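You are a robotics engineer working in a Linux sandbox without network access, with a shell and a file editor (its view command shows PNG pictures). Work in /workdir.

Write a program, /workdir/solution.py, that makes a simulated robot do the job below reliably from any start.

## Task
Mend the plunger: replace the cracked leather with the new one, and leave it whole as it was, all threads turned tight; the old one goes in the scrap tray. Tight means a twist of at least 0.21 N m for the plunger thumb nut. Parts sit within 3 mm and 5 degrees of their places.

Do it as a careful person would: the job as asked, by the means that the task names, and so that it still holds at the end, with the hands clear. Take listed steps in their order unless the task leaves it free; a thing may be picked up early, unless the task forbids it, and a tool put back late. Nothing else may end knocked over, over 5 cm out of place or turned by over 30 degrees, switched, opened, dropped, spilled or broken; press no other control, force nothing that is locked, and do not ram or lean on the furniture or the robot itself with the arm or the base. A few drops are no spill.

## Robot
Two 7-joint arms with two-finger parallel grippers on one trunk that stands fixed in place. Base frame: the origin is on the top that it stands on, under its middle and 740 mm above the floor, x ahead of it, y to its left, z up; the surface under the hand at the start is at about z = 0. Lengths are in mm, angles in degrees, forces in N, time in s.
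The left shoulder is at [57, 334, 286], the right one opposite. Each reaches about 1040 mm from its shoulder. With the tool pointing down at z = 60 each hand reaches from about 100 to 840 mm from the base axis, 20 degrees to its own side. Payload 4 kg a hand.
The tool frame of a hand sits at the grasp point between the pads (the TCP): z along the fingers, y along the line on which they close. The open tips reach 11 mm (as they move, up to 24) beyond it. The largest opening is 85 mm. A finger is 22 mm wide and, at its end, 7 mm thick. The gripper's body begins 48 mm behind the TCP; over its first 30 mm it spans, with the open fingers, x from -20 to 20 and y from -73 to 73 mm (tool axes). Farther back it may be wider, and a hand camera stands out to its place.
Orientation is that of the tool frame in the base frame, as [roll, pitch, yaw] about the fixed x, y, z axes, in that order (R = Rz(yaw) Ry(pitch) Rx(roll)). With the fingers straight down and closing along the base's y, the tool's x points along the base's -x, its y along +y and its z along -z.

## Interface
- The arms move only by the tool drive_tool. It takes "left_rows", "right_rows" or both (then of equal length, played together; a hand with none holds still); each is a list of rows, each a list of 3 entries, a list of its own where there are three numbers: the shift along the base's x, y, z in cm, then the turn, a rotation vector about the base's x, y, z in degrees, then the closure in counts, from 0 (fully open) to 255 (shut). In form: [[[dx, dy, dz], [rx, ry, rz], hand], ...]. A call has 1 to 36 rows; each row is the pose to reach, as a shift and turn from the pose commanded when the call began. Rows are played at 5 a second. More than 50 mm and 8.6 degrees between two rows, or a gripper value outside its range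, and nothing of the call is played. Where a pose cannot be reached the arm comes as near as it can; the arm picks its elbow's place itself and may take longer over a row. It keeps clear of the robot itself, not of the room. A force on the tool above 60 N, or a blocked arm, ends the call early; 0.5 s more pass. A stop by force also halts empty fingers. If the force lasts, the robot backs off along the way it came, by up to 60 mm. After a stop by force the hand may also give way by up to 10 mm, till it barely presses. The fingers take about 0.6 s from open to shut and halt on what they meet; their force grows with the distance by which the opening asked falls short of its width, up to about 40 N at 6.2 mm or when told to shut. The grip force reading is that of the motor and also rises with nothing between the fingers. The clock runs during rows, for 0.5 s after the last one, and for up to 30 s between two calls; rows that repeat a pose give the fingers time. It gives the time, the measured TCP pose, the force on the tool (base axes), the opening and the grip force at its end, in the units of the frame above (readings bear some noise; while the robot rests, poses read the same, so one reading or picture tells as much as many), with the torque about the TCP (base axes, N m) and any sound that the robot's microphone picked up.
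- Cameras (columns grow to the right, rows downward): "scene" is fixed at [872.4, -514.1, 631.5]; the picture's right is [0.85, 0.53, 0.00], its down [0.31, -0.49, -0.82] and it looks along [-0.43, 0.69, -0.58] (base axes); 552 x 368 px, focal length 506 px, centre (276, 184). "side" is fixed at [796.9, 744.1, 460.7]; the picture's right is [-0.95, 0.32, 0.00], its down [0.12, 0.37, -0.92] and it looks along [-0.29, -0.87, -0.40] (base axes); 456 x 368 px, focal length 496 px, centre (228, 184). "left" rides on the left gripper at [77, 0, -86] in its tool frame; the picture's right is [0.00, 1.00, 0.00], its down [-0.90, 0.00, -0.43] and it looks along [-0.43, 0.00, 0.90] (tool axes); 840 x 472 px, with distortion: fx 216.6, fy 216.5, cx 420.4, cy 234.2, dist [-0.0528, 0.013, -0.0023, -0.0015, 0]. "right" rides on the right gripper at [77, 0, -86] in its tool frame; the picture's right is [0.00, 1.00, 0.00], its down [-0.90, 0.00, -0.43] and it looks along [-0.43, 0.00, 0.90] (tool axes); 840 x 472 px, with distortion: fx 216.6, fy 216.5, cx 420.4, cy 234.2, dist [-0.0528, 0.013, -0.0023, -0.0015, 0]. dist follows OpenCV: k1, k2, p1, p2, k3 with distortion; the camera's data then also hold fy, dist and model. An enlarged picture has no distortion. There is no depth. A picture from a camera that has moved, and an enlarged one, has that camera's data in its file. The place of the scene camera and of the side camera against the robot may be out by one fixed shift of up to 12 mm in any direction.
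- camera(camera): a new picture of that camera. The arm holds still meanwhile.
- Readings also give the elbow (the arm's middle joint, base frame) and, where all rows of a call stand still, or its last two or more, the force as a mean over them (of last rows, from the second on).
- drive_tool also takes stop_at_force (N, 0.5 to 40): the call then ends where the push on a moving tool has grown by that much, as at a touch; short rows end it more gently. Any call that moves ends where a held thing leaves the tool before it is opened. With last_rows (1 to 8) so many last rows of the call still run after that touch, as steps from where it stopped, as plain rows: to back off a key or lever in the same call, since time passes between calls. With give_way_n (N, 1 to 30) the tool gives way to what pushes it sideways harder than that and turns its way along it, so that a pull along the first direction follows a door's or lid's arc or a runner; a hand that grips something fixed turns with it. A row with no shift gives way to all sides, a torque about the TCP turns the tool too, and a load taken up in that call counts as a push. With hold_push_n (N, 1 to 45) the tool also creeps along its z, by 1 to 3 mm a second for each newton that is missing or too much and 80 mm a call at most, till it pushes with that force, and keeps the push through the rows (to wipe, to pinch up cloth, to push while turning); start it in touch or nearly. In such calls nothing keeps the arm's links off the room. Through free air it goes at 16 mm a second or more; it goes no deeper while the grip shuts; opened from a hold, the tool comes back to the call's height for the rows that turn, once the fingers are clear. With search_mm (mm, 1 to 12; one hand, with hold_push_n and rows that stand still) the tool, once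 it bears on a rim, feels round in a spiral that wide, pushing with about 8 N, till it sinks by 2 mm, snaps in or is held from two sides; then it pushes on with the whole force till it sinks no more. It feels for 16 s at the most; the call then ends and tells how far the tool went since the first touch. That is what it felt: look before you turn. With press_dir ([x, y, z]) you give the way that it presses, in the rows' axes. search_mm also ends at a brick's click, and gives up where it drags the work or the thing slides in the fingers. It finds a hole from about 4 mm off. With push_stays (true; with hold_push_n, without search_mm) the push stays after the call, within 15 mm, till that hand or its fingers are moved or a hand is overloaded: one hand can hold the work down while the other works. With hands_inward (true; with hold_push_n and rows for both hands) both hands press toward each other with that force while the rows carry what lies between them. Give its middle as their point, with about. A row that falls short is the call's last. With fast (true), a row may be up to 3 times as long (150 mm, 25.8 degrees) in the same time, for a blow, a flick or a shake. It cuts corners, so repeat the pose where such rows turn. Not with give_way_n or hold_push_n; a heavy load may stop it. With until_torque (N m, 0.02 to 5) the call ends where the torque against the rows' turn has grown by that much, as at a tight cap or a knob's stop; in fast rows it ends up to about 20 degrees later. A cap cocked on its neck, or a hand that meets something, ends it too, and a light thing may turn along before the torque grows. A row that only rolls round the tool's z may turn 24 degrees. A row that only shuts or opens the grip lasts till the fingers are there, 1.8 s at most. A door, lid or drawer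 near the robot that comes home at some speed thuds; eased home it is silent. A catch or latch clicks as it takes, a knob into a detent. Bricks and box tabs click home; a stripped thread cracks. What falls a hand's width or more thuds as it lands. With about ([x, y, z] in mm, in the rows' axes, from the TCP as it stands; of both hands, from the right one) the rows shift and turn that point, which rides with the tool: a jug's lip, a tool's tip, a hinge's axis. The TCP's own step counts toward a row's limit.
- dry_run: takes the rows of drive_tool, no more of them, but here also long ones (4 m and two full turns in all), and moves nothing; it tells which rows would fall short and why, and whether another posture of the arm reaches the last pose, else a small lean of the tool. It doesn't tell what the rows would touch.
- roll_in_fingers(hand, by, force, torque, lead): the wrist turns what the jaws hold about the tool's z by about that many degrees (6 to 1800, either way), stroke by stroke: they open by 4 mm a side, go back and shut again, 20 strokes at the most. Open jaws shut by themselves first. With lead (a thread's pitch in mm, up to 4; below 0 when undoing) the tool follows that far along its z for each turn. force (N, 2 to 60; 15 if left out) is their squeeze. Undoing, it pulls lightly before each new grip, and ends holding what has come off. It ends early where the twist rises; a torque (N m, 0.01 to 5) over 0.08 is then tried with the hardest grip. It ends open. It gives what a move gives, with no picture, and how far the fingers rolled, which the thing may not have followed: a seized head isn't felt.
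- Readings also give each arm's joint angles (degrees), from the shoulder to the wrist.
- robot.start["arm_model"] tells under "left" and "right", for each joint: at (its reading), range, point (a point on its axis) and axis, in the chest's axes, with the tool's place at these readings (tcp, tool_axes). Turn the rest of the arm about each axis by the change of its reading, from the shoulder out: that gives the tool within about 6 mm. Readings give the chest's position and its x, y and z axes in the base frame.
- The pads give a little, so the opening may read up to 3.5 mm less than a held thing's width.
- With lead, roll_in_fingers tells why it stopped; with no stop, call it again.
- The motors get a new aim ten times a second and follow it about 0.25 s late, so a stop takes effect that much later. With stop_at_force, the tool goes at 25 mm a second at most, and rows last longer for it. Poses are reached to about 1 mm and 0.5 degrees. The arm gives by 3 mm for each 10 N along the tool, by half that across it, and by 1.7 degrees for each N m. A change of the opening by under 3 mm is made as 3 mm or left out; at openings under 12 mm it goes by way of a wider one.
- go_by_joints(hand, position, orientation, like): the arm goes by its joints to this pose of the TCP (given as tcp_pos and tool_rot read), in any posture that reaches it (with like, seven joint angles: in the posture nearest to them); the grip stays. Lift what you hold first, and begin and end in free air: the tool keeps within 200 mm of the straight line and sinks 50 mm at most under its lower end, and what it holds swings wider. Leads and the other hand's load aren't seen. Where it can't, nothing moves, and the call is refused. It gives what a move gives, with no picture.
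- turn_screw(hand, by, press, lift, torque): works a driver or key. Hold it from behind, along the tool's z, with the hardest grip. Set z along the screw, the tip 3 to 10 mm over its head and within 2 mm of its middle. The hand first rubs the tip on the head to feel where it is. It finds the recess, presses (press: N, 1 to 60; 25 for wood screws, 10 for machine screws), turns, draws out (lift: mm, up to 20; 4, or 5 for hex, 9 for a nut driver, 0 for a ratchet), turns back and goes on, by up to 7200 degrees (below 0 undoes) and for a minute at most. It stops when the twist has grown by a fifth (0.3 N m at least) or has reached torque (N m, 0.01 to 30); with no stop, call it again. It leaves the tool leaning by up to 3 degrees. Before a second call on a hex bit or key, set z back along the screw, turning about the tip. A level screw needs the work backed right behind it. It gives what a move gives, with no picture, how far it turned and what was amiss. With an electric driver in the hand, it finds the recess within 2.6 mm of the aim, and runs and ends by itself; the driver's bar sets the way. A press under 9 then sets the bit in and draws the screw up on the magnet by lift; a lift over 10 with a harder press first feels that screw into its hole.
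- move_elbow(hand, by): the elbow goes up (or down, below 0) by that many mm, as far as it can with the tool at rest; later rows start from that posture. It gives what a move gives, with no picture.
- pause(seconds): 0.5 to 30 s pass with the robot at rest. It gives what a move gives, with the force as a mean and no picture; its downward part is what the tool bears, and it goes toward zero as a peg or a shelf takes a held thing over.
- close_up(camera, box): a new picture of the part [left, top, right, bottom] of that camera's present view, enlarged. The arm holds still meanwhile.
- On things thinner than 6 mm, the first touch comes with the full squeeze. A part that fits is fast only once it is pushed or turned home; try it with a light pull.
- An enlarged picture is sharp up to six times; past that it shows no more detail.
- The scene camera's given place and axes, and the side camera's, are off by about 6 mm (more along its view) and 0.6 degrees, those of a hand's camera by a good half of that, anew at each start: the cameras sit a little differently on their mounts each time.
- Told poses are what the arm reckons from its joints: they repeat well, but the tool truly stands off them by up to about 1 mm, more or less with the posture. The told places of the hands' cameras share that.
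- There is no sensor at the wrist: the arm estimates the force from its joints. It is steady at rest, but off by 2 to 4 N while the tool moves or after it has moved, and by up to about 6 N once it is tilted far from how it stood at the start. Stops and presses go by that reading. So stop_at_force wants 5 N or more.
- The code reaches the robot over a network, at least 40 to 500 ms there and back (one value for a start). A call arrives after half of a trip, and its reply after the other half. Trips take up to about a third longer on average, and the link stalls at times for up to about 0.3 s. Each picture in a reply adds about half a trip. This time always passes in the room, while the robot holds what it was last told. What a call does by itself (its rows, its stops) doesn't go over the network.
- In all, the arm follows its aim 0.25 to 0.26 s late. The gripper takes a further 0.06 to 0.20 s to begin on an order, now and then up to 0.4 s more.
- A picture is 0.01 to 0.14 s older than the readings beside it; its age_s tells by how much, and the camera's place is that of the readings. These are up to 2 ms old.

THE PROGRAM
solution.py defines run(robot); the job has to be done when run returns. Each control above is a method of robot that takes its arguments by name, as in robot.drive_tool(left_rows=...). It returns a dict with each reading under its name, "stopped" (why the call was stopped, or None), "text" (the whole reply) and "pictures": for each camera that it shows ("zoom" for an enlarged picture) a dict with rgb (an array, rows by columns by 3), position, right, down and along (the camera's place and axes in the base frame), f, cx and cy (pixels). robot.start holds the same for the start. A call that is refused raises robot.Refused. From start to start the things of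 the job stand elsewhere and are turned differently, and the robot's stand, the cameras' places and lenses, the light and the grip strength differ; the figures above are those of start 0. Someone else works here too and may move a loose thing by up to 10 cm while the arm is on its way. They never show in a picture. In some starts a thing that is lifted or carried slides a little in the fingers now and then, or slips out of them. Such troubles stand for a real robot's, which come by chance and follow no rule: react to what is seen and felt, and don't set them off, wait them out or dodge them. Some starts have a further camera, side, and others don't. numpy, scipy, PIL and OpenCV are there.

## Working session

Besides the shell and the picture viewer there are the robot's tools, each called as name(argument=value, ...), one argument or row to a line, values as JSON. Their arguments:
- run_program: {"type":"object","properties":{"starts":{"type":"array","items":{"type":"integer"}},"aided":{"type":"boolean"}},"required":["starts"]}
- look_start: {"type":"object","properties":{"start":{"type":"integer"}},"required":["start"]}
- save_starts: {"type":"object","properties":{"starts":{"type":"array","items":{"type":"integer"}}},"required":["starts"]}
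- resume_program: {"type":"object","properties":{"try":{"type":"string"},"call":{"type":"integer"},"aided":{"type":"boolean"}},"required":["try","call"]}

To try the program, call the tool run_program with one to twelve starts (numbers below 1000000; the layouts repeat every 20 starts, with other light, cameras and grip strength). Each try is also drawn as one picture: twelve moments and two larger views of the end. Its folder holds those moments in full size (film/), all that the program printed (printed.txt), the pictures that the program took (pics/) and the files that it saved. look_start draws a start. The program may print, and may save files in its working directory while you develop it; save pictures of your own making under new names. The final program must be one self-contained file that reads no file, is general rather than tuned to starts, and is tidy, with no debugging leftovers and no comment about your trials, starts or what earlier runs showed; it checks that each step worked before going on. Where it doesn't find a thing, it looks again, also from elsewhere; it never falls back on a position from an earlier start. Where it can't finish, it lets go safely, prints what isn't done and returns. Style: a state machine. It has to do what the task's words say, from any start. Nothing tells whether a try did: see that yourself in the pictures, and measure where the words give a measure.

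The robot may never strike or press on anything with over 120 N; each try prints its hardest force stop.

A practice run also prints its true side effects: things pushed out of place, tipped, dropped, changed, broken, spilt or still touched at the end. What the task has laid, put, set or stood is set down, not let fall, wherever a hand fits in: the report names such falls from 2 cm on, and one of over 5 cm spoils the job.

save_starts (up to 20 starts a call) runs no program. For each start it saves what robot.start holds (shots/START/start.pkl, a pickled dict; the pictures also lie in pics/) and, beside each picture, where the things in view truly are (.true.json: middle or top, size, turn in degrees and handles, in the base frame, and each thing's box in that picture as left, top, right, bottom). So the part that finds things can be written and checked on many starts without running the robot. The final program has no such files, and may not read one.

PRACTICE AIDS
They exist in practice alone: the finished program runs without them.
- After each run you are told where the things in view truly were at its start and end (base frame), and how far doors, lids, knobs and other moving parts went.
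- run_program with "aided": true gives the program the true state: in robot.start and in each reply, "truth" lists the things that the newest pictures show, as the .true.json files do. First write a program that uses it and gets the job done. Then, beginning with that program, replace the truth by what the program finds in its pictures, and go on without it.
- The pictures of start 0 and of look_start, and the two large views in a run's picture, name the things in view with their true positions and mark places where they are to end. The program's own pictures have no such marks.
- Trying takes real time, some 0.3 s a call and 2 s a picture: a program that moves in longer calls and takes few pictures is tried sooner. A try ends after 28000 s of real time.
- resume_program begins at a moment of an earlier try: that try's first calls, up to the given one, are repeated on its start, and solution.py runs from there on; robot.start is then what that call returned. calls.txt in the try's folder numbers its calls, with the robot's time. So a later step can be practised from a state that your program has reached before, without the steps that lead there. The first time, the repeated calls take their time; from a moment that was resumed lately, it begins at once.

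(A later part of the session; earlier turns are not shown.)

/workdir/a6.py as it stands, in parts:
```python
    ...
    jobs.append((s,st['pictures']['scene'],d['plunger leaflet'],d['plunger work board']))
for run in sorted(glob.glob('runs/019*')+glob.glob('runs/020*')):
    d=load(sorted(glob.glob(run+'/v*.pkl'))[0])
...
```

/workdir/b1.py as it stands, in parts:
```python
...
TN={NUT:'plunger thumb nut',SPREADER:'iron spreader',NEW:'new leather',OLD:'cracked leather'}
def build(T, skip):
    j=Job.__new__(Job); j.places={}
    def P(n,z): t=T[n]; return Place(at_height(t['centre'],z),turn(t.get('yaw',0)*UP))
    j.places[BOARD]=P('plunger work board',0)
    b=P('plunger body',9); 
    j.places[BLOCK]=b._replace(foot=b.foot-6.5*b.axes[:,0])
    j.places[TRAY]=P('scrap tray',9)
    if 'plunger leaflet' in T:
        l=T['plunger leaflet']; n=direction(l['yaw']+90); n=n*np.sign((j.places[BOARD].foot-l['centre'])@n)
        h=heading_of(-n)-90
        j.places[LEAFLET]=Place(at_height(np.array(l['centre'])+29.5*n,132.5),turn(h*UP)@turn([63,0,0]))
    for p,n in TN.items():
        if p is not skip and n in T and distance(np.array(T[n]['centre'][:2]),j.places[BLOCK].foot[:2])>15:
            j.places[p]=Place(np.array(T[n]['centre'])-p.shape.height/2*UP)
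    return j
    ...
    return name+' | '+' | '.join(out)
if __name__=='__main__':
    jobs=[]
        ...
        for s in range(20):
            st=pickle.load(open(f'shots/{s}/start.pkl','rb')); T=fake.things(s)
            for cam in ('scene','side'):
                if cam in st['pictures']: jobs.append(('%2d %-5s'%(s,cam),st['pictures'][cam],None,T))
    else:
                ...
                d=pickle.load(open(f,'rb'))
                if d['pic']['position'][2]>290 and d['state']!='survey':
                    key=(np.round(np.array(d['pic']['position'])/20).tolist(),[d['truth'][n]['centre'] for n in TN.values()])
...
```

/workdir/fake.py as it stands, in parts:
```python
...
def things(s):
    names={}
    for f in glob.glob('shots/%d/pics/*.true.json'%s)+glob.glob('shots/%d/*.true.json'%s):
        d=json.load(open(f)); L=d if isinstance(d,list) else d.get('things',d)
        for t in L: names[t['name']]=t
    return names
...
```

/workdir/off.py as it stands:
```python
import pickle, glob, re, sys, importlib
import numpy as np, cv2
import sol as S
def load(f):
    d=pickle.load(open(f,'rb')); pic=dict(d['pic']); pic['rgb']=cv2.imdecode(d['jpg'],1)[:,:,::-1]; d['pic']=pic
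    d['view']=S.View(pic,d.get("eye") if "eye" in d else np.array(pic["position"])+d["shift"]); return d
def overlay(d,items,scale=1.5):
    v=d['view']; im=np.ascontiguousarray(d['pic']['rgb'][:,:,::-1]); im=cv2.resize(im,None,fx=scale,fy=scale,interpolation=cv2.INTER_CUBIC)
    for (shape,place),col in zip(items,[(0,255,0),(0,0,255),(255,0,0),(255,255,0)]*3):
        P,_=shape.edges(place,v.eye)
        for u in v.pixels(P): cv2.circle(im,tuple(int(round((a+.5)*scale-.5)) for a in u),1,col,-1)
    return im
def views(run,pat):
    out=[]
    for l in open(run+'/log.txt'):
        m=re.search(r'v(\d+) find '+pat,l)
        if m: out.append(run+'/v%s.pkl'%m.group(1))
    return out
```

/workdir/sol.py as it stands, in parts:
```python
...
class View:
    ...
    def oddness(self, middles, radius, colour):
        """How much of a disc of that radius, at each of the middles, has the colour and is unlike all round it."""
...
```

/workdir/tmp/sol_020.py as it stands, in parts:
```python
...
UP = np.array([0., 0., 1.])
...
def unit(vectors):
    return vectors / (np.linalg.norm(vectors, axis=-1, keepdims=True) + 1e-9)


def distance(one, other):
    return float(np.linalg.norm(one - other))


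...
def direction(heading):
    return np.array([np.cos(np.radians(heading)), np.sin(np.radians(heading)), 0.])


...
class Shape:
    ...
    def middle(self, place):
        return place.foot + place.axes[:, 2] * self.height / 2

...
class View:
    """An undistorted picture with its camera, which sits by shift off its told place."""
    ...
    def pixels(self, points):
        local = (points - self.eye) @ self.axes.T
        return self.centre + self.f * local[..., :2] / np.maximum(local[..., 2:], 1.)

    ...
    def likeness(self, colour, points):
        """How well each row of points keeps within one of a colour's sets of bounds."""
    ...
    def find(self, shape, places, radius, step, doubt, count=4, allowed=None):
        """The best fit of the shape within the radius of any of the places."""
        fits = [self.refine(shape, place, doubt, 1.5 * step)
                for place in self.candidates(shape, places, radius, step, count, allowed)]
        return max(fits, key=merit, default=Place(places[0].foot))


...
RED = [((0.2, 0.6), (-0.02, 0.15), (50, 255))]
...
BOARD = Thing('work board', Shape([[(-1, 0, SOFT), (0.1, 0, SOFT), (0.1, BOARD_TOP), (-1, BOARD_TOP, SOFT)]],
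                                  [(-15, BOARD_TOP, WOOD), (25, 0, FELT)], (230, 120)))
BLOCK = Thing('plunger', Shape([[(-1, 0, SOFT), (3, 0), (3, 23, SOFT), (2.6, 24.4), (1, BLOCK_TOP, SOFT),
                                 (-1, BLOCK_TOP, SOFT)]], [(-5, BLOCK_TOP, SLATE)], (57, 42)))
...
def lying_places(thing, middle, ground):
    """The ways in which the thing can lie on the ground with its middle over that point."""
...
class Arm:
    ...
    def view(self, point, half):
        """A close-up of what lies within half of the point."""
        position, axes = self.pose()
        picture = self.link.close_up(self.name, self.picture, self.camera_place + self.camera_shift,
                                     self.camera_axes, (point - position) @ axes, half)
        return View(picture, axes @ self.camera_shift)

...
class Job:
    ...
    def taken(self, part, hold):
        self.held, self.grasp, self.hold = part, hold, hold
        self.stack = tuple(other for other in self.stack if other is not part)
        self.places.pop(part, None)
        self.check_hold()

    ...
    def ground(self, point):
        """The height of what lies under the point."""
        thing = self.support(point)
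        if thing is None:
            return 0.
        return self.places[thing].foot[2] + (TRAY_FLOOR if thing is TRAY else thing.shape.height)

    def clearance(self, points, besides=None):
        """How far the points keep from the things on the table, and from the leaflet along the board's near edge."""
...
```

```bash
cd /workdir; grep -n "GROUND" tmp/sol_020.py; cat > b2.py <<'E'
from b1 import *
GROUND=[((-0.02,0.13),(0.02,0.24),(60,255)),((-0.2,-0.03),(0.0,0.2),(30,220)),((-0.1,0.02),(-0.12,0.05),(30,180))]+RED
def peaks(self, part, view, count=5):
    board = self.places[BOARD]
    ticks = [np.arange(-size, size, 4.) for size in BOARD.shape.core + 200]
    feet = board.foot + np.stack(np.meshgrid(*ticks, [0.]), -1).reshape(-1, 3) @ board.axes.T
    feet[:, 2] = self.ground(feet)
    middles = feet + 12 * UP
    odd = view.oddness(middles, part.shape.radius, part.shape.swatches[0][2])
    circle = np.array([direction(heading) for heading in range(0, 360, 30)]) @ view.axes
    g=view.likeness(GROUND, middles[:,None]+(1.25*part.shape.radius+8)*circle)
    sc=odd*np.interp(g,[0.3,0.8],[0,1])
    out=[]; taken=[]
    for index in np.argsort(-sc)[:1500]:
        if any(distance(feet[index],t)<24 for t in taken): continue
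        sight = middles[index] + np.outer(np.arange(0, 300, 6), unit(view.eye - middles[index]))
        if self.clearance(sight, part).min() > 4:
            taken.append(feet[index])
            fit=view.find(part.shape,lying_places(part,feet[index],feet[index][2]),30,2,(8,8,3,8,8,8),count=3)
            out.append((odd[index],g[index],sc[index],fit.edges,fit.colour,part.shape.middle(fit),feet[index]))
            if len(out)==count: break
    return out
def one(a):
    name,pic,eye,T=a
    v=View(pic,eye); out=[]
    if 'scrap tray' not in T: return []
    for p,n in TN.items():
        if n not in T: continue
        j=build(T,p); c=np.array(T[n]['centre'])
        loose=distance(c[:2],j.places[BLOCK].foot[:2])>15
        u=v.pixels(c); inside=np.all(u>10) and np.all(u<np.array(pic['rgb'].shape[1::-1])-10)
        out.append((name,p.name,T[n].get('tilt',0),loose and inside,[(*k[:5],distance(k[5][:2],c[:2]),distance(k[6][:2],c[:2])) for k in peaks(j,p,v,3)]))
    return out
if __name__=='__main__':
    jobs=[]
    for s in range(20):
        st=pickle.load(open(f'shots/{s}/start.pkl','rb')); T=fake.things(s)
        for cam in ('scene','side'):
            if cam in st['pictures']: jobs.append(('%2d %-5s'%(s,cam),st['pictures'][cam],None,T))
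    for run in sorted(glob.glob('runs/020*')):
        seen=[]
        for f in sorted(glob.glob(run+'/v*.pkl')):
            d=pickle.load(open(f,'rb'))
            if d['pic']['position'][2]>290 and d['state']!='survey':
                key=(np.round(np.array(d['pic']['position'])/20).tolist(),[d['truth'][n]['centre'] for n in TN.values()])
                if key in seen: continue
                seen.append(key); d=load(f); jobs.append((f[5:-4].replace('_start',' ')+' z%d'%d['pic']['position'][2],d['pic'],d['view'].eye,d['truth']))
    with Pool(2) as p: res=sum(p.map(one,jobs),[])
    pickle.dump(res,open('tmp/b2.pkl','wb'))
E
time python3 b2.py; cat > b3.py <<'E'
import pickle
res=pickle.load(open('tmp/b2.pkl','rb'))
for name,part,tilt,vis,ks in res:
    top=max([k[2]*k[3] for k in ks],default=0)
    true=[k for k in ks if k[5]<20]; false=[k for k in ks if k[5]>=20]
    bt=max(true,key=lambda k:k[2]*k[3],default=None); bf=max(false,key=lambda k:k[2]*k[3],default=None)
    f=lambda k:'odd %.2f g %.2f e %.2f c %.2f =%.2f'%(k[0],k[1],k[3],k[4],k[2]*k[3]) if k else '-'*37
    if (vis and (not bt or bt[2]*bt[3]<0.4)) or (bf and bf[2]*bf[3]>0.27): print(name,part[:5],'%3d'%tilt,'V' if vis else ' ','T',f(bt),' F',f(bf))
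print(sum(r[3] for r in res),len(res))
E
python3 b3.py
```

```text
317:GROUND = [((-0.2, 0.11), (-0.12, 0.2), (40, 255))] + RED
1336:        return good & (view.likeness(GROUND, points[:, None] + ring - part.shape.height / 2 * UP) > 0.55)
 0 scene thumb   0   T -------------------------------------  F odd 0.60 g 1.00 e 0.85 c 1.00 =0.51
 0 scene sprea   0   T -------------------------------------  F odd 0.77 g 0.92 e 0.53 c 0.88 =0.41
 0 scene new l   0 V T -------------------------------------  F odd 0.76 g 1.00 e 0.80 c 0.88 =0.60
 0 side  thumb   0   T -------------------------------------  F odd 1.00 g 0.95 e 0.69 c 0.99 =0.69
 0 side  sprea   0   T -------------------------------------  F odd 0.50 g 1.00 e 0.57 c 0.82 =0.28
 0 side  new l   0 V T odd 0.98 g 0.98 e 0.67 c 0.88 =0.65  F odd 0.46 g 0.87 e 0.66 c 0.89 =0.31
 0 side  crack   0   T odd 0.55 g 0.91 e 0.55 c 0.80 =0.31  F odd 0.44 g 0.83 e 0.75 c 0.42 =0.33
 1 scene thumb   0   T -------------------------------------  F odd 0.79 g 0.84 e 0.82 c 1.00 =0.65
 1 scene sprea   0   T -------------------------------------  F odd 0.60 g 1.00 e 0.68 c 1.00 =0.41
 1 scene new l  13 V T odd 1.00 g 1.00 e 0.70 c 0.81 =0.70  F odd 0.72 g 0.94 e 0.75 c 1.00 =0.54
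 1 scene crack   0   T odd 0.61 g 0.92 e 0.57 c 0.86 =0.35  F odd 0.57 g 0.82 e 0.58 c 0.65 =0.33
 1 side  thumb   0   T -------------------------------------  F odd 0.91 g 1.00 e 0.71 c 0.78 =0.64
 1 side  sprea   0   T -------------------------------------  F odd 0.57 g 1.00 e 0.69 c 0.97 =0.39
 1 side  new l  13 V T odd 0.90 g 1.00 e 0.74 c 0.85 =0.66  F odd 0.51 g 1.00 e 0.68 c 0.98 =0.35
 1 side  crack   0   T -------------------------------------  F odd 0.59 g 0.89 e 0.62 c 0.43 =0.37
 2 scene thumb   0   T -------------------------------------  F odd 0.50 g 0.83 e 0.84 c 0.87 =0.42
 2 scene sprea   0   T odd 0.55 g 0.82 e 0.58 c 0.72 =0.32  F odd 0.54 g 0.80 e 0.50 c 0.98 =0.27
 2 scene crack   0   T -------------------------------------  F odd 0.62 g 0.89 e 0.58 c 0.93 =0.36
 2 side  thumb   0   T -------------------------------------  F odd 0.87 g 1.00 e 0.85 c 1.00 =0.74
 2 side  sprea   0   T -------------------------------------  F odd 0.83 g 1.00 e 0.83 c 0.98 =0.69
 2 side  new l   0 V T -------------------------------------  F odd 0.76 g 1.00 e 0.72 c 0.72 =0.54
 2 side  crack   0   T -------------------------------------  F odd 0.50 g 0.91 e 0.84 c 0.85 =0.42
 3 scene thumb   0   T -------------------------------------  F odd 0.57 g 0.81 e 0.79 c 0.86 =0.45
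 3 scene sprea   0   T -------------------------------------  F odd 0.68 g 0.92 e 0.59 c 1.00 =0.41
 3 scene new l   0 V T -------------------------------------  F odd 0.76 g 0.96 e 0.85 c 1.00 =0.65
 3 scene crack   0   T -------------------------------------  F odd 0.60 g 0.90 e 0.67 c 0.94 =0.40
 3 side  thumb   0   T -------------------------------------  F odd 0.98 g 0.93 e 0.74 c 1.00 =0.72
 3 side  sprea   0   T -------------------------------------  F odd 0.63 g 0.97 e 0.68 c 0.91 =0.43
 3 side  new l   0 V T -------------------------------------  F odd 0.65 g 0.85 e 0.78 c 0.56 =0.51
 3 side  crack   0   T -------------------------------------  F odd 0.57 g 0.85 e 0.55 c 0.85 =0.31
 4 scene thumb   0   T -------------------------------------  F odd 0.70 g 0.83 e 0.61 c 0.99 =0.43
 4 scene sprea   0   T -------------------------------------  F odd 0.44 g 0.92 e 0.66 c 0.76 =0.29
 4 scene new l   0 V T odd 0.94 g 1.00 e 0.77 c 0.93 =0.72  F odd 0.58 g 0.98 e 0.74 c 0.35 =0.43
 4 scene crack   0   T -------------------------------------  F odd 0.93 g 0.98 e 0.76 c 1.00 =0.71
 4 side  thumb   0   T -------------------------------------  F odd 0.64 g 0.88 e 0.63 c 0.91 =0.41
 4 side  sprea   0   T odd 0.67 g 0.86 e 0.50 c 0.94 =0.34  F odd 0.63 g 0.82 e 0.45 c 1.00 =0.28
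 4 side  new l   0 V T odd 1.00 g 1.00 e 0.82 c 0.90 =0.82  F odd 0.80 g 0.82 e 0.60 c 0.98 =0.48
 4 side  crack   0   T odd 0.48 g 0.88 e 0.61 c 0.68 =0.29  F odd 0.50 g 0.99 e 0.60 c 1.00 =0.30
 5 scene thumb   0   T -------------------------------------  F odd 0.52 g 1.00 e 0.80 c 1.00 =0.42
 5 scene sprea   0   T odd 0.38 g 0.79 e 0.52 c 0.83 =0.20  F odd 0.66 g 0.98 e 0.57 c 0.43 =0.37
 5 scene crack   0   T -------------------------------------  F odd 0.51 g 0.90 e 0.74 c 0.83 =0.38
 5 side  thumb   0   T -------------------------------------  F odd 1.00 g 1.00 e 0.62 c 1.00 =0.62
 5 side  sprea   0   T -------------------------------------  F odd 0.44 g 1.00 e 0.83 c 0.98 =0.37
 5 side  crack   0   T -------------------------------------  F odd 0.56 g 0.84 e 0.90 c 1.00 =0.51
 6 scene thumb   0   T -------------------------------------  F odd 0.65 g 1.00 e 0.75 c 1.00 =0.48
 6 scene new l  17 V T odd 1.00 g 1.00 e 0.76 c 0.97 =0.76  F odd 0.58 g 1.00 e 0.78 c 0.98 =0.45
 6 side  thumb   0   T -------------------------------------  F odd 0.91 g 0.91 e 0.71 c 0.81 =0.65
 6 side  sprea   0   T odd 0.46 g 1.00 e 0.51 c 0.94 =0.23  F odd 0.39 g 1.00 e 0.69 c 0.96 =0.27
 6 side  new l  17 V T odd 0.98 g 1.00 e 0.78 c 0.97 =0.77  F odd 0.57 g 0.91 e 0.77 c 0.99 =0.44
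 6 side  crack   0   T -------------------------------------  F odd 0.48 g 1.00 e 0.72 c 0.88 =0.35
 7 scene thumb   0   T -------------------------------------  F odd 0.59 g 0.81 e 0.77 c 1.00 =0.45
 7 side  thumb   0   T -------------------------------------  F odd 0.93 g 1.00 e 0.71 c 1.00 =0.66
 7 side  sprea   0   T -------------------------------------  F odd 0.47 g 1.00 e 0.60 c 0.57 =0.28
 7 side  crack   0   T -------------------------------------  F odd 0.45 g 0.91 e 0.69 c 0.80 =0.31
 8 scene thumb   0   T -------------------------------------  F odd 0.75 g 0.82 e 0.78 c 1.00 =0.58
 8 scene sprea   0   T -------------------------------------  F odd 0.50 g 0.84 e 0.56 c 0.42 =0.28
 8 scene crack   0   T -------------------------------------  F odd 0.52 g 0.82 e 0.81 c 0.58 =0.42
 8 side  thumb   0   T -------------------------------------  F odd 0.62 g 1.00 e 0.86 c 1.00 =0.54
 8 side  sprea   0   T odd 0.48 g 0.79 e 0.57 c 0.76 =0.27  F odd 0.53 g 0.97 e 0.59 c 0.74 =0.31
 8 side  crack   0   T -------------------------------------  F odd 0.59 g 1.00 e 0.59 c 0.91 =0.35
 9 scene thumb   0   T -------------------------------------  F odd 0.63 g 0.83 e 0.86 c 1.00 =0.54
 9 scene sprea   0   T -------------------------------------  F odd 0.43 g 0.83 e 0.64 c 0.76 =0.27
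 9 scene new l  21 V T odd 0.90 g 1.00 e 0.72 c 0.84 =0.65  F odd 0.68 g 0.74 e 0.80 c 0.75 =0.48
 9 side  thumb   0   T -------------------------------------  F odd 0.77 g 1.00 e 0.65 c 1.00 =0.51
 9 side  sprea   0   T -------------------------------------  F odd 0.54 g 1.00 e 0.54 c 0.89 =0.29
 9 side  new l  21 V T -------------------------------------  F odd 0.72 g 0.73 e 0.83 c 0.97 =0.51
10 scene thumb   0   T -------------------------------------  F odd 0.80 g 0.84 e 0.64 c 1.00 =0.52
10 scene sprea   0   T -------------------------------------  F odd 0.67 g 0.93 e 0.48 c 1.00 =0.32
10 scene new l   0 V T odd 0.88 g 1.00 e 0.81 c 0.97 =0.72  F odd 0.58 g 0.83 e 0.52 c 0.69 =0.30
10 scene crack   0   T -------------------------------------  F odd 0.63 g 0.83 e 0.71 c 0.96 =0.44
10 side  thumb   0   T -------------------------------------  F odd 0.88 g 1.00 e 0.62 c 1.00 =0.55
10 side  new l   0 V T odd 0.99 g 1.00 e 0.73 c 1.00 =0.72  F odd 0.55 g 0.84 e 0.50 c 0.78 =0.27
10 side  crack   0   T -------------------------------------  F odd 0.83 g 0.85 e 0.83 c 1.00 =0.69
11 scene thumb   0   T -------------------------------------  F odd 0.65 g 0.83 e 0.72 c 1.00 =0.46
11 scene sprea   0   T -------------------------------------  F odd 0.48 g 0.94 e 0.82 c 1.00 =0.40
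11 scene new l   0 V T odd 0.70 g 1.00 e 0.85 c 0.96 =0.60  F odd 0.56 g 0.83 e 0.49 c 0.92 =0.27
11 side  thumb   0   T -------------------------------------  F odd 0.82 g 1.00 e 0.84 c 1.00 =0.68
11 side  sprea   0   T -------------------------------------  F odd 0.72 g 0.83 e 0.83 c 0.89 =0.60
11 side  new l   0 V T odd 1.00 g 1.00 e 0.84 c 0.91 =0.84  F odd 0.69 g 0.79 e 0.69 c 0.58 =0.47
11 side  crack   0   T -------------------------------------  F odd 0.60 g 0.88 e 0.72 c 0.77 =0.43
12 scene thumb   0   T -------------------------------------  F odd 0.55 g 1.00 e 0.87 c 0.97 =0.48
12 scene new l   0 V T odd 1.00 g 1.00 e 0.77 c 0.94 =0.77  F odd 0.64 g 0.91 e 0.63 c 0.73 =0.41
12 scene crack   0   T odd 0.36 g 0.91 e 0.53 c 0.88 =0.19  F odd 0.59 g 0.98 e 0.47 c 0.93 =0.28
12 side  thumb   0   T -------------------------------------  F odd 0.85 g 0.97 e 0.85 c 1.00 =0.72
12 side  sprea   0   T -------------------------------------  F odd 0.55 g 0.99 e 0.75 c 1.00 =0.41
12 side  crack   0   T odd 0.41 g 0.99 e 0.56 c 0.67 =0.23  F odd 0.42 g 1.00 e 0.68 c 0.74 =0.29
13 scene thumb   0   T -------------------------------------  F odd 0.65 g 0.83 e 0.60 c 0.99 =0.39
13 scene sprea   0   T odd 0.65 g 0.98 e 0.72 c 0.63 =0.47  F odd 0.66 g 0.93 e 0.68 c 0.86 =0.44
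13 scene new l   0 V T -------------------------------------  F odd 0.85 g 1.00 e 0.84 c 0.78 =0.72
13 scene crack   0   T -------------------------------------  F odd 0.64 g 0.95 e 0.72 c 0.66 =0.46
13 side  thumb   0   T -------------------------------------  F odd 0.72 g 1.00 e 0.71 c 0.81 =0.52
13 side  sprea   0   T -------------------------------------  F odd 0.46 g 1.00 e 0.87 c 0.98 =0.40
13 side  new l   0 V T odd 0.99 g 1.00 e 0.77 c 0.93 =0.76  F odd 0.46 g 1.00 e 0.77 c 0.44 =0.35
15 scene thumb   0   T -------------------------------------  F odd 0.80 g 0.83 e 0.54 c 0.78 =0.43
15 scene sprea   0   T -------------------------------------  F odd 0.59 g 0.94 e 0.57 c 0.89 =0.34
15 scene new l   0 V T odd 0.98 g 1.00 e 0.77 c 0.92 =0.76  F odd 0.84 g 0.78 e 0.52 c 1.00 =0.42
15 scene crack   0   T odd 0.61 g 0.90 e 0.62 c 0.66 =0.38  F odd 0.69 g 0.80 e 0.51 c 0.80 =0.35
15 side  thumb   0   T -------------------------------------  F odd 0.84 g 1.00 e 0.65 c 0.97 =0.55
15 side  sprea   0   T odd 0.53 g 0.76 e 0.58 c 0.97 =0.28  F odd 0.57 g 1.00 e 0.56 c 0.95 =0.32
15 side  crack   0   T -------------------------------------  F odd 0.57 g 0.90 e 0.59 c 0.83 =0.34
17 scene thumb   0   T -------------------------------------  F odd 0.48 g 0.94 e 0.62 c 0.93 =0.30
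17 scene sprea   0   T -------------------------------------  F odd 0.73 g 0.95 e 0.53 c 0.65 =0.39
17 scene crack   0   T -------------------------------------  F odd 0.58 g 0.96 e 0.76 c 0.77 =0.44
17 side  thumb   0   T -------------------------------------  F odd 0.81 g 0.77 e 0.60 c 0.99 =0.46
17 side  sprea   0   T -------------------------------------  F odd 0.56 g 0.90 e 0.50 c 0.86 =0.28
17 side  crack   0   T -------------------------------------  F odd 0.61 g 0.86 e 0.52 c 0.84 =0.32
18 scene thumb   0   T -------------------------------------  F odd 0.55 g 0.88 e 0.81 c 1.00 =0.45
18 scene new l  13 V T odd 0.87 g 1.00 e 0.78 c 0.98 =0.68  F odd 0.52 g 0.84 e 0.60 c 0.64 =0.31
18 scene crack   0   T -------------------------------------  F odd 0.38 g 0.83 e 0.76 c 0.81 =0.29
18 side  thumb   0   T -------------------------------------  F odd 1.00 g 0.99 e 0.55 c 0.80 =0.55
18 side  sprea   0   T -------------------------------------  F odd 0.58 g 0.95 e 0.63 c 0.80 =0.36
18 side  crack   0   T -------------------------------------  F odd 0.64 g 0.95 e 0.64 c 0.67 =0.42
19 scene thumb   0   T -------------------------------------  F odd 0.79 g 0.94 e 0.80 c 1.00 =0.63
19 scene sprea   0   T odd 0.40 g 0.84 e 0.64 c 0.97 =0.26  F odd 0.58 g 1.00 e 0.58 c 0.93 =0.34
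19 side  thumb   0   T -------------------------------------  F odd 0.69 g 1.00 e 0.81 c 0.95 =0.56
19 side  sprea   0   T -------------------------------------  F odd 0.56 g 0.88 e 0.70 c 0.69 =0.39
19 side  new l   0 V T odd 0.95 g 1.00 e 0.74 c 0.93 =0.70  F odd 0.68 g 0.75 e 0.64 c 1.00 =0.39
19 side  crack   0   T -------------------------------------  F odd 0.44 g 0.98 e 0.69 c 0.94 =0.30
020 81/v197 z326 thumb 180 V T odd 0.56 g 1.00 e 0.76 c 1.00 =0.43  F odd 0.47 g 0.96 e 0.62 c 0.85 =0.29
020 81/v248 z326 thumb  90 V T odd 0.78 g 1.00 e 0.51 c 0.94 =0.40  F odd 0.70 g 0.80 e 0.38 c 1.00 =0.26
020 81/v263 z640 thumb  90 V T odd 1.00 g 1.00 e 0.64 c 1.00 =0.64  F odd 0.67 g 0.81 e 0.85 c 1.00 =0.57
020 81/v263 z640 sprea   0   T -------------------------------------  F odd 0.62 g 0.74 e 0.52 c 0.62 =0.28
020 81/v263 z640 crack   0 V T odd 0.73 g 0.91 e 0.80 c 0.78 =0.58  F odd 0.87 g 0.90 e 0.32 c 0.97 =0.28
020 81/v360 z315 thumb  90 V T odd 0.87 g 1.00 e 0.79 c 1.00 =0.68  F odd 0.79 g 0.91 e 0.61 c 1.00 =0.48
020 81/v360 z315 sprea   0   T -------------------------------------  F odd 0.77 g 1.00 e 0.74 c 0.95 =0.57
020 81/v360 z315 new l   0   T odd 0.54 g 1.00 e 0.48 c 0.65 =0.26  F odd 0.54 g 0.69 e 0.75 c 0.72 =0.31
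020 81/v360 z315 crack   0 V T odd 0.72 g 0.89 e 0.73 c 0.59 =0.53  F odd 0.42 g 0.96 e 0.87 c 0.89 =0.36
020 81/v394 z640 thumb  90 V T odd 1.00 g 1.00 e 0.62 c 1.00 =0.62  F odd 0.68 g 0.85 e 0.84 c 1.00 =0.57
020 81/v394 z640 sprea   0   T odd 0.47 g 0.84 e 0.62 c 0.85 =0.29  F odd 0.59 g 0.77 e 0.53 c 0.62 =0.30
020 81/v394 z640 crack   0 V T odd 0.72 g 0.89 e 0.80 c 0.78 =0.58  F odd 0.84 g 0.87 e 0.50 c 0.94 =0.42
020 81/v422 z315 thumb  90 V T odd 0.85 g 1.00 e 0.79 c 1.00 =0.66  F odd 0.80 g 0.94 e 0.72 c 0.85 =0.57
020 81/v422 z315 sprea   0   T -------------------------------------  F odd 0.77 g 1.00 e 0.75 c 0.95 =0.57
020 81/v422 z315 new l   0   T odd 0.54 g 1.00 e 0.52 c 0.63 =0.28  F odd 0.54 g 0.69 e 0.75 c 0.75 =0.31
020 81/v422 z315 crack   0 V T odd 0.71 g 0.90 e 0.73 c 0.59 =0.52  F odd 0.42 g 0.97 e 0.85 c 0.89 =0.36
020 81/v438 z325 sprea   0   T -------------------------------------  F odd 0.38 g 1.00 e 0.74 c 1.00 =0.28
020 81/v441 z640 thumb  90 V T odd 1.00 g 1.00 e 0.62 c 1.00 =0.62  F odd 0.68 g 0.87 e 0.84 c 1.00 =0.57
020 81/v441 z640 sprea   0   T -------------------------------------  F odd 0.58 g 0.80 e 0.55 c 0.62 =0.32
020 81/v441 z640 new l   0   T -------------------------------------  F odd 0.46 g 0.80 e 0.62 c 1.00 =0.28
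020 81/v441 z640 crack   0 V T odd 0.72 g 0.88 e 0.80 c 0.79 =0.58  F odd 0.84 g 0.87 e 0.52 c 0.91 =0.43
020 81/v442 z315 thumb  90 V T odd 0.85 g 1.00 e 0.79 c 1.00 =0.66  F odd 0.80 g 0.93 e 0.62 c 0.99 =0.49
020 81/v442 z315 sprea   0   T -------------------------------------  F odd 0.77 g 1.00 e 0.73 c 0.95 =0.57
020 81/v442 z315 new l   0   T odd 0.53 g 1.00 e 0.48 c 0.61 =0.25  F odd 0.56 g 0.69 e 0.75 c 0.76 =0.32
020 81/v442 z315 crack   0 V T odd 0.72 g 0.88 e 0.74 c 0.60 =0.53  F odd 0.42 g 0.96 e 0.85 c 0.89 =0.36
020 82/v218 z325 crack   0 V T odd 0.55 g 0.68 e 0.70 c 0.86 =0.30  F odd 0.23 g 0.94 e 0.63 c 0.58 =0.15
020 83/v086 z325 thumb   0 V T odd 0.40 g 1.00 e 0.95 c 0.96 =0.38  F odd 0.27 g 0.99 e 0.57 c 0.95 =0.15
020 83/v105 z325 thumb   0 V T odd 0.41 g 1.00 e 0.95 c 0.98 =0.39  F odd 0.27 g 0.87 e 0.32 c 1.00 =0.09
020 85/v091 z325 sprea 111 V T odd 0.79 g 0.75 e 0.34 c 1.00 =0.24  F odd 0.39 g 1.00 e 0.49 c 1.00 =0.19
020 85/v094 z837 thumb   0 V T -------------------------------------  F odd 0.68 g 0.84 e 0.73 c 0.50 =0.50
020 85/v094 z837 sprea 111 V T odd 0.86 g 1.00 e 0.82 c 1.00 =0.71  F odd 0.52 g 0.99 e 0.55 c 0.71 =0.29
020 85/v094 z837 new l   0 V T -------------------------------------  F odd 0.95 g 1.00 e 0.78 c 0.91 =0.74
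020 85/v094 z837 crack   0   T -------------------------------------  F odd 0.71 g 1.00 e 0.48 c 0.68 =0.34
020 87/v294 z325 thumb  90   T odd 0.76 g 0.75 e 0.34 c 0.78 =0.23  F odd 0.42 g 0.92 e 0.73 c 0.50 =0.31
020 87/v294 z325 crack   0 V T odd 0.53 g 0.83 e 0.74 c 0.73 =0.39  F -------------------------------------
020 87/v310 z326 crack   0 V T odd 0.54 g 0.82 e 0.74 c 0.73 =0.40  F -------------------------------------
020 87/v325 z792 thumb  90 V T odd 0.80 g 1.00 e 0.54 c 0.99 =0.43  F odd 0.71 g 0.83 e 0.67 c 1.00 =0.48
020 87/v325 z792 sprea   0   T odd 0.54 g 0.99 e 0.79 c 0.93 =0.43  F odd 0.40 g 1.00 e 0.78 c 0.99 =0.31
020 87/v325 z792 new l   0   T -------------------------------------  F odd 0.61 g 0.83 e 0.45 c 1.00 =0.27
020 88/v120 z325 sprea 111 V T odd 0.59 g 1.00 e 0.52 c 1.00 =0.31  F odd 0.46 g 0.75 e 0.29 c 0.62 =0.12
020 92/v257 z325 thumb  90 V T odd 0.65 g 1.00 e 0.51 c 1.00 =0.33  F odd 0.59 g 0.96 e 0.49 c 1.00 =0.29
020 92/v352 z325 thumb   0   T -------------------------------------  F odd 0.38 g 1.00 e 0.88 c 0.50 =0.33
020 92/v352 z325 crack   0 V T odd 0.52 g 0.83 e 0.68 c 0.71 =0.35  F odd 0.27 g 0.92 e 0.48 c 0.59 =0.13
020 92/v411 z325 thumb   0   T -------------------------------------  F odd 0.53 g 0.96 e 0.59 c 0.99 =0.31
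020 92/v437 z325 crack   0 V T odd 0.51 g 0.81 e 0.63 c 0.50 =0.32  F odd 0.22 g 1.00 e 0.40 c 0.77 =0.09
020 92/v499 z325 crack   0 V T odd 0.53 g 0.83 e 0.65 c 0.66 =0.34  F odd 0.21 g 0.97 e 0.37 c 0.95 =0.08
020 92/v526 z896 thumb   0   T -------------------------------------  F odd 0.72 g 0.83 e 0.68 c 0.03 =0.49
020 92/v526 z896 sprea   0   T -------------------------------------  F odd 0.50 g 0.92 e 0.62 c 1.00 =0.31
020 92/v526 z896 new l   0   T -------------------------------------  F odd 0.54 g 0.82 e 0.56 c 0.71 =0.30
020 92/v527 z530 thumb   0   T -------------------------------------  F odd 0.46 g 1.00 e 0.87 c 0.98 =0.40
020 92/v527 z530 sprea   0   T -------------------------------------  F odd 0.69 g 0.86 e 0.47 c 1.00 =0.32
020 92/v527 z530 new l   0   T -------------------------------------  F odd 0.62 g 0.66 e 0.92 c 1.00 =0.41
020 92/v527 z530 crack   0 V T odd 0.51 g 0.81 e 0.71 c 0.55 =0.36  F odd 0.49 g 0.99 e 0.63 c 0.80 =0.31
020 92/v537 z326 thumb   0 V T -------------------------------------  F odd 0.77 g 0.67 e 0.46 c 0.98 =0.26
020 92/v537 z326 sprea   0   T -------------------------------------  F odd 0.44 g 0.91 e 0.72 c 0.92 =0.31
020 92/v537 z326 new l   0   T -------------------------------------  F odd 0.71 g 0.83 e 0.39 c 0.84 =0.28
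020 92/v537 z326 crack   0 V T -------------------------------------  F odd 0.39 g 0.80 e 0.92 c 0.99 =0.36
020 92/v588 z325 thumb   0 V T -------------------------------------  F odd 0.78 g 0.70 e 0.47 c 1.00 =0.29
020 92/v588 z325 new l   0   T -------------------------------------  F odd 0.70 g 0.83 e 0.39 c 0.84 =0.27
020 92/v588 z325 crack   0 V T -------------------------------------  F odd 0.38 g 0.81 e 0.91 c 1.00 =0.35
020 93/v089 z326 thumb   0 V T -------------------------------------  F odd 0.72 g 0.83 e 0.28 c 0.98 =0.20
020 93/v089 z326 sprea 111 V T odd 0.80 g 1.00 e 0.68 c 1.00 =0.54  F odd 0.96 g 0.67 e 0.40 c 1.00 =0.28
020 93/v104 z754 thumb   0 V T odd 0.72 g 1.00 e 0.68 c 0.95 =0.49  F odd 0.68 g 0.89 e 0.62 c 0.39 =0.42
020 93/v104 z754 sprea 111 V T odd 0.67 g 0.75 e 0.46 c 1.00 =0.28  F odd 0.62 g 0.96 e 0.62 c 0.86 =0.39
020 93/v104 z754 new l   0 V T -------------------------------------  F odd 0.65 g 0.79 e 0.76 c 1.00 =0.48
020 93/v104 z754 crack   0   T -------------------------------------  F odd 0.53 g 0.82 e 0.55 c 0.78 =0.29
020 94/v204 z324 thumb   0 V T odd 0.40 g 1.00 e 0.97 c 1.00 =0.39  F odd 0.48 g 0.85 e 0.57 c 0.99 =0.27
020 98/v107 z325 thumb   0 V T -------------------------------------  F odd 0.56 g 0.83 e 0.32 c 0.99 =0.18
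020 98/v352 z325 thumb  90 V T -------------------------------------  F odd 0.57 g 1.00 e 0.54 c 0.67 =0.31
020 98/v352 z325 crack   0 V T odd 0.53 g 0.83 e 0.59 c 0.59 =0.31  F odd 0.23 g 0.99 e 0.53 c 0.86 =0.12
020 98/v380 z325 thumb  90 V T -------------------------------------  F odd 0.60 g 0.84 e 0.72 c 1.00 =0.43
020 98/v380 z325 crack   0 V T odd 0.53 g 0.91 e 0.65 c 0.61 =0.34  F odd 0.27 g 0.96 e 0.57 c 0.99 =0.16
020 98/v389 z834 thumb  90 V T odd 0.96 g 1.00 e 0.55 c 0.83 =0.53  F odd 0.68 g 0.87 e 0.79 c 1.00 =0.54
020 98/v389 z834 crack   0 V T odd 0.49 g 0.85 e 0.87 c 0.54 =0.42  F odd 0.48 g 1.00 e 0.58 c 0.96 =0.28
020 98/v468 z490 thumb  90 V T -------------------------------------  F odd 0.58 g 0.73 e 0.77 c 0.88 =0.38
020 98/v468 z490 sprea   0   T -------------------------------------  F odd 0.42 g 0.97 e 0.71 c 0.93 =0.30
020 98/v468 z490 new l   0   T -------------------------------------  F odd 0.62 g 0.70 e 0.94 c 1.00 =0.47
020 98/v468 z490 crack   0 V T odd 0.52 g 0.97 e 0.71 c 0.42 =0.37  F odd 0.39 g 0.86 e 0.67 c 0.97 =0.26
020 98/v517 z325 thumb  90 V T odd 0.73 g 0.99 e 0.49 c 0.89 =0.36  F odd 0.59 g 0.82 e 0.40 c 1.00 =0.23
020 98/v517 z325 crack   0 V T odd 0.53 g 0.83 e 0.71 c 0.71 =0.38  F odd 0.34 g 0.96 e 0.38 c 0.84 =0.13
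020 98/v596 z326 thumb  90 V T -------------------------------------  F odd 0.64 g 0.90 e 0.40 c 1.00 =0.26
020 98/v596 z326 sprea   0   T -------------------------------------  F odd 0.44 g 1.00 e 0.69 c 1.00 =0.30
020 98/v596 z326 new l   0   T -------------------------------------  F odd 0.46 g 0.92 e 0.65 c 0.94 =0.30
020 98/v596 z326 crack   0 V T -------------------------------------  F odd 0.44 g 0.79 e 0.89 c 1.00 =0.38
020 98/v612 z326 thumb  90 V T -------------------------------------  F odd 0.58 g 0.80 e 0.33 c 1.00 =0.19
020 98/v612 z326 crack   0 V T odd 0.54 g 0.99 e 0.67 c 0.61 =0.36  F odd 0.29 g 0.99 e 0.73 c 0.56 =0.21
138 348
real	4m27.970s
user	8m11.785s
sys	0m27.637s
```

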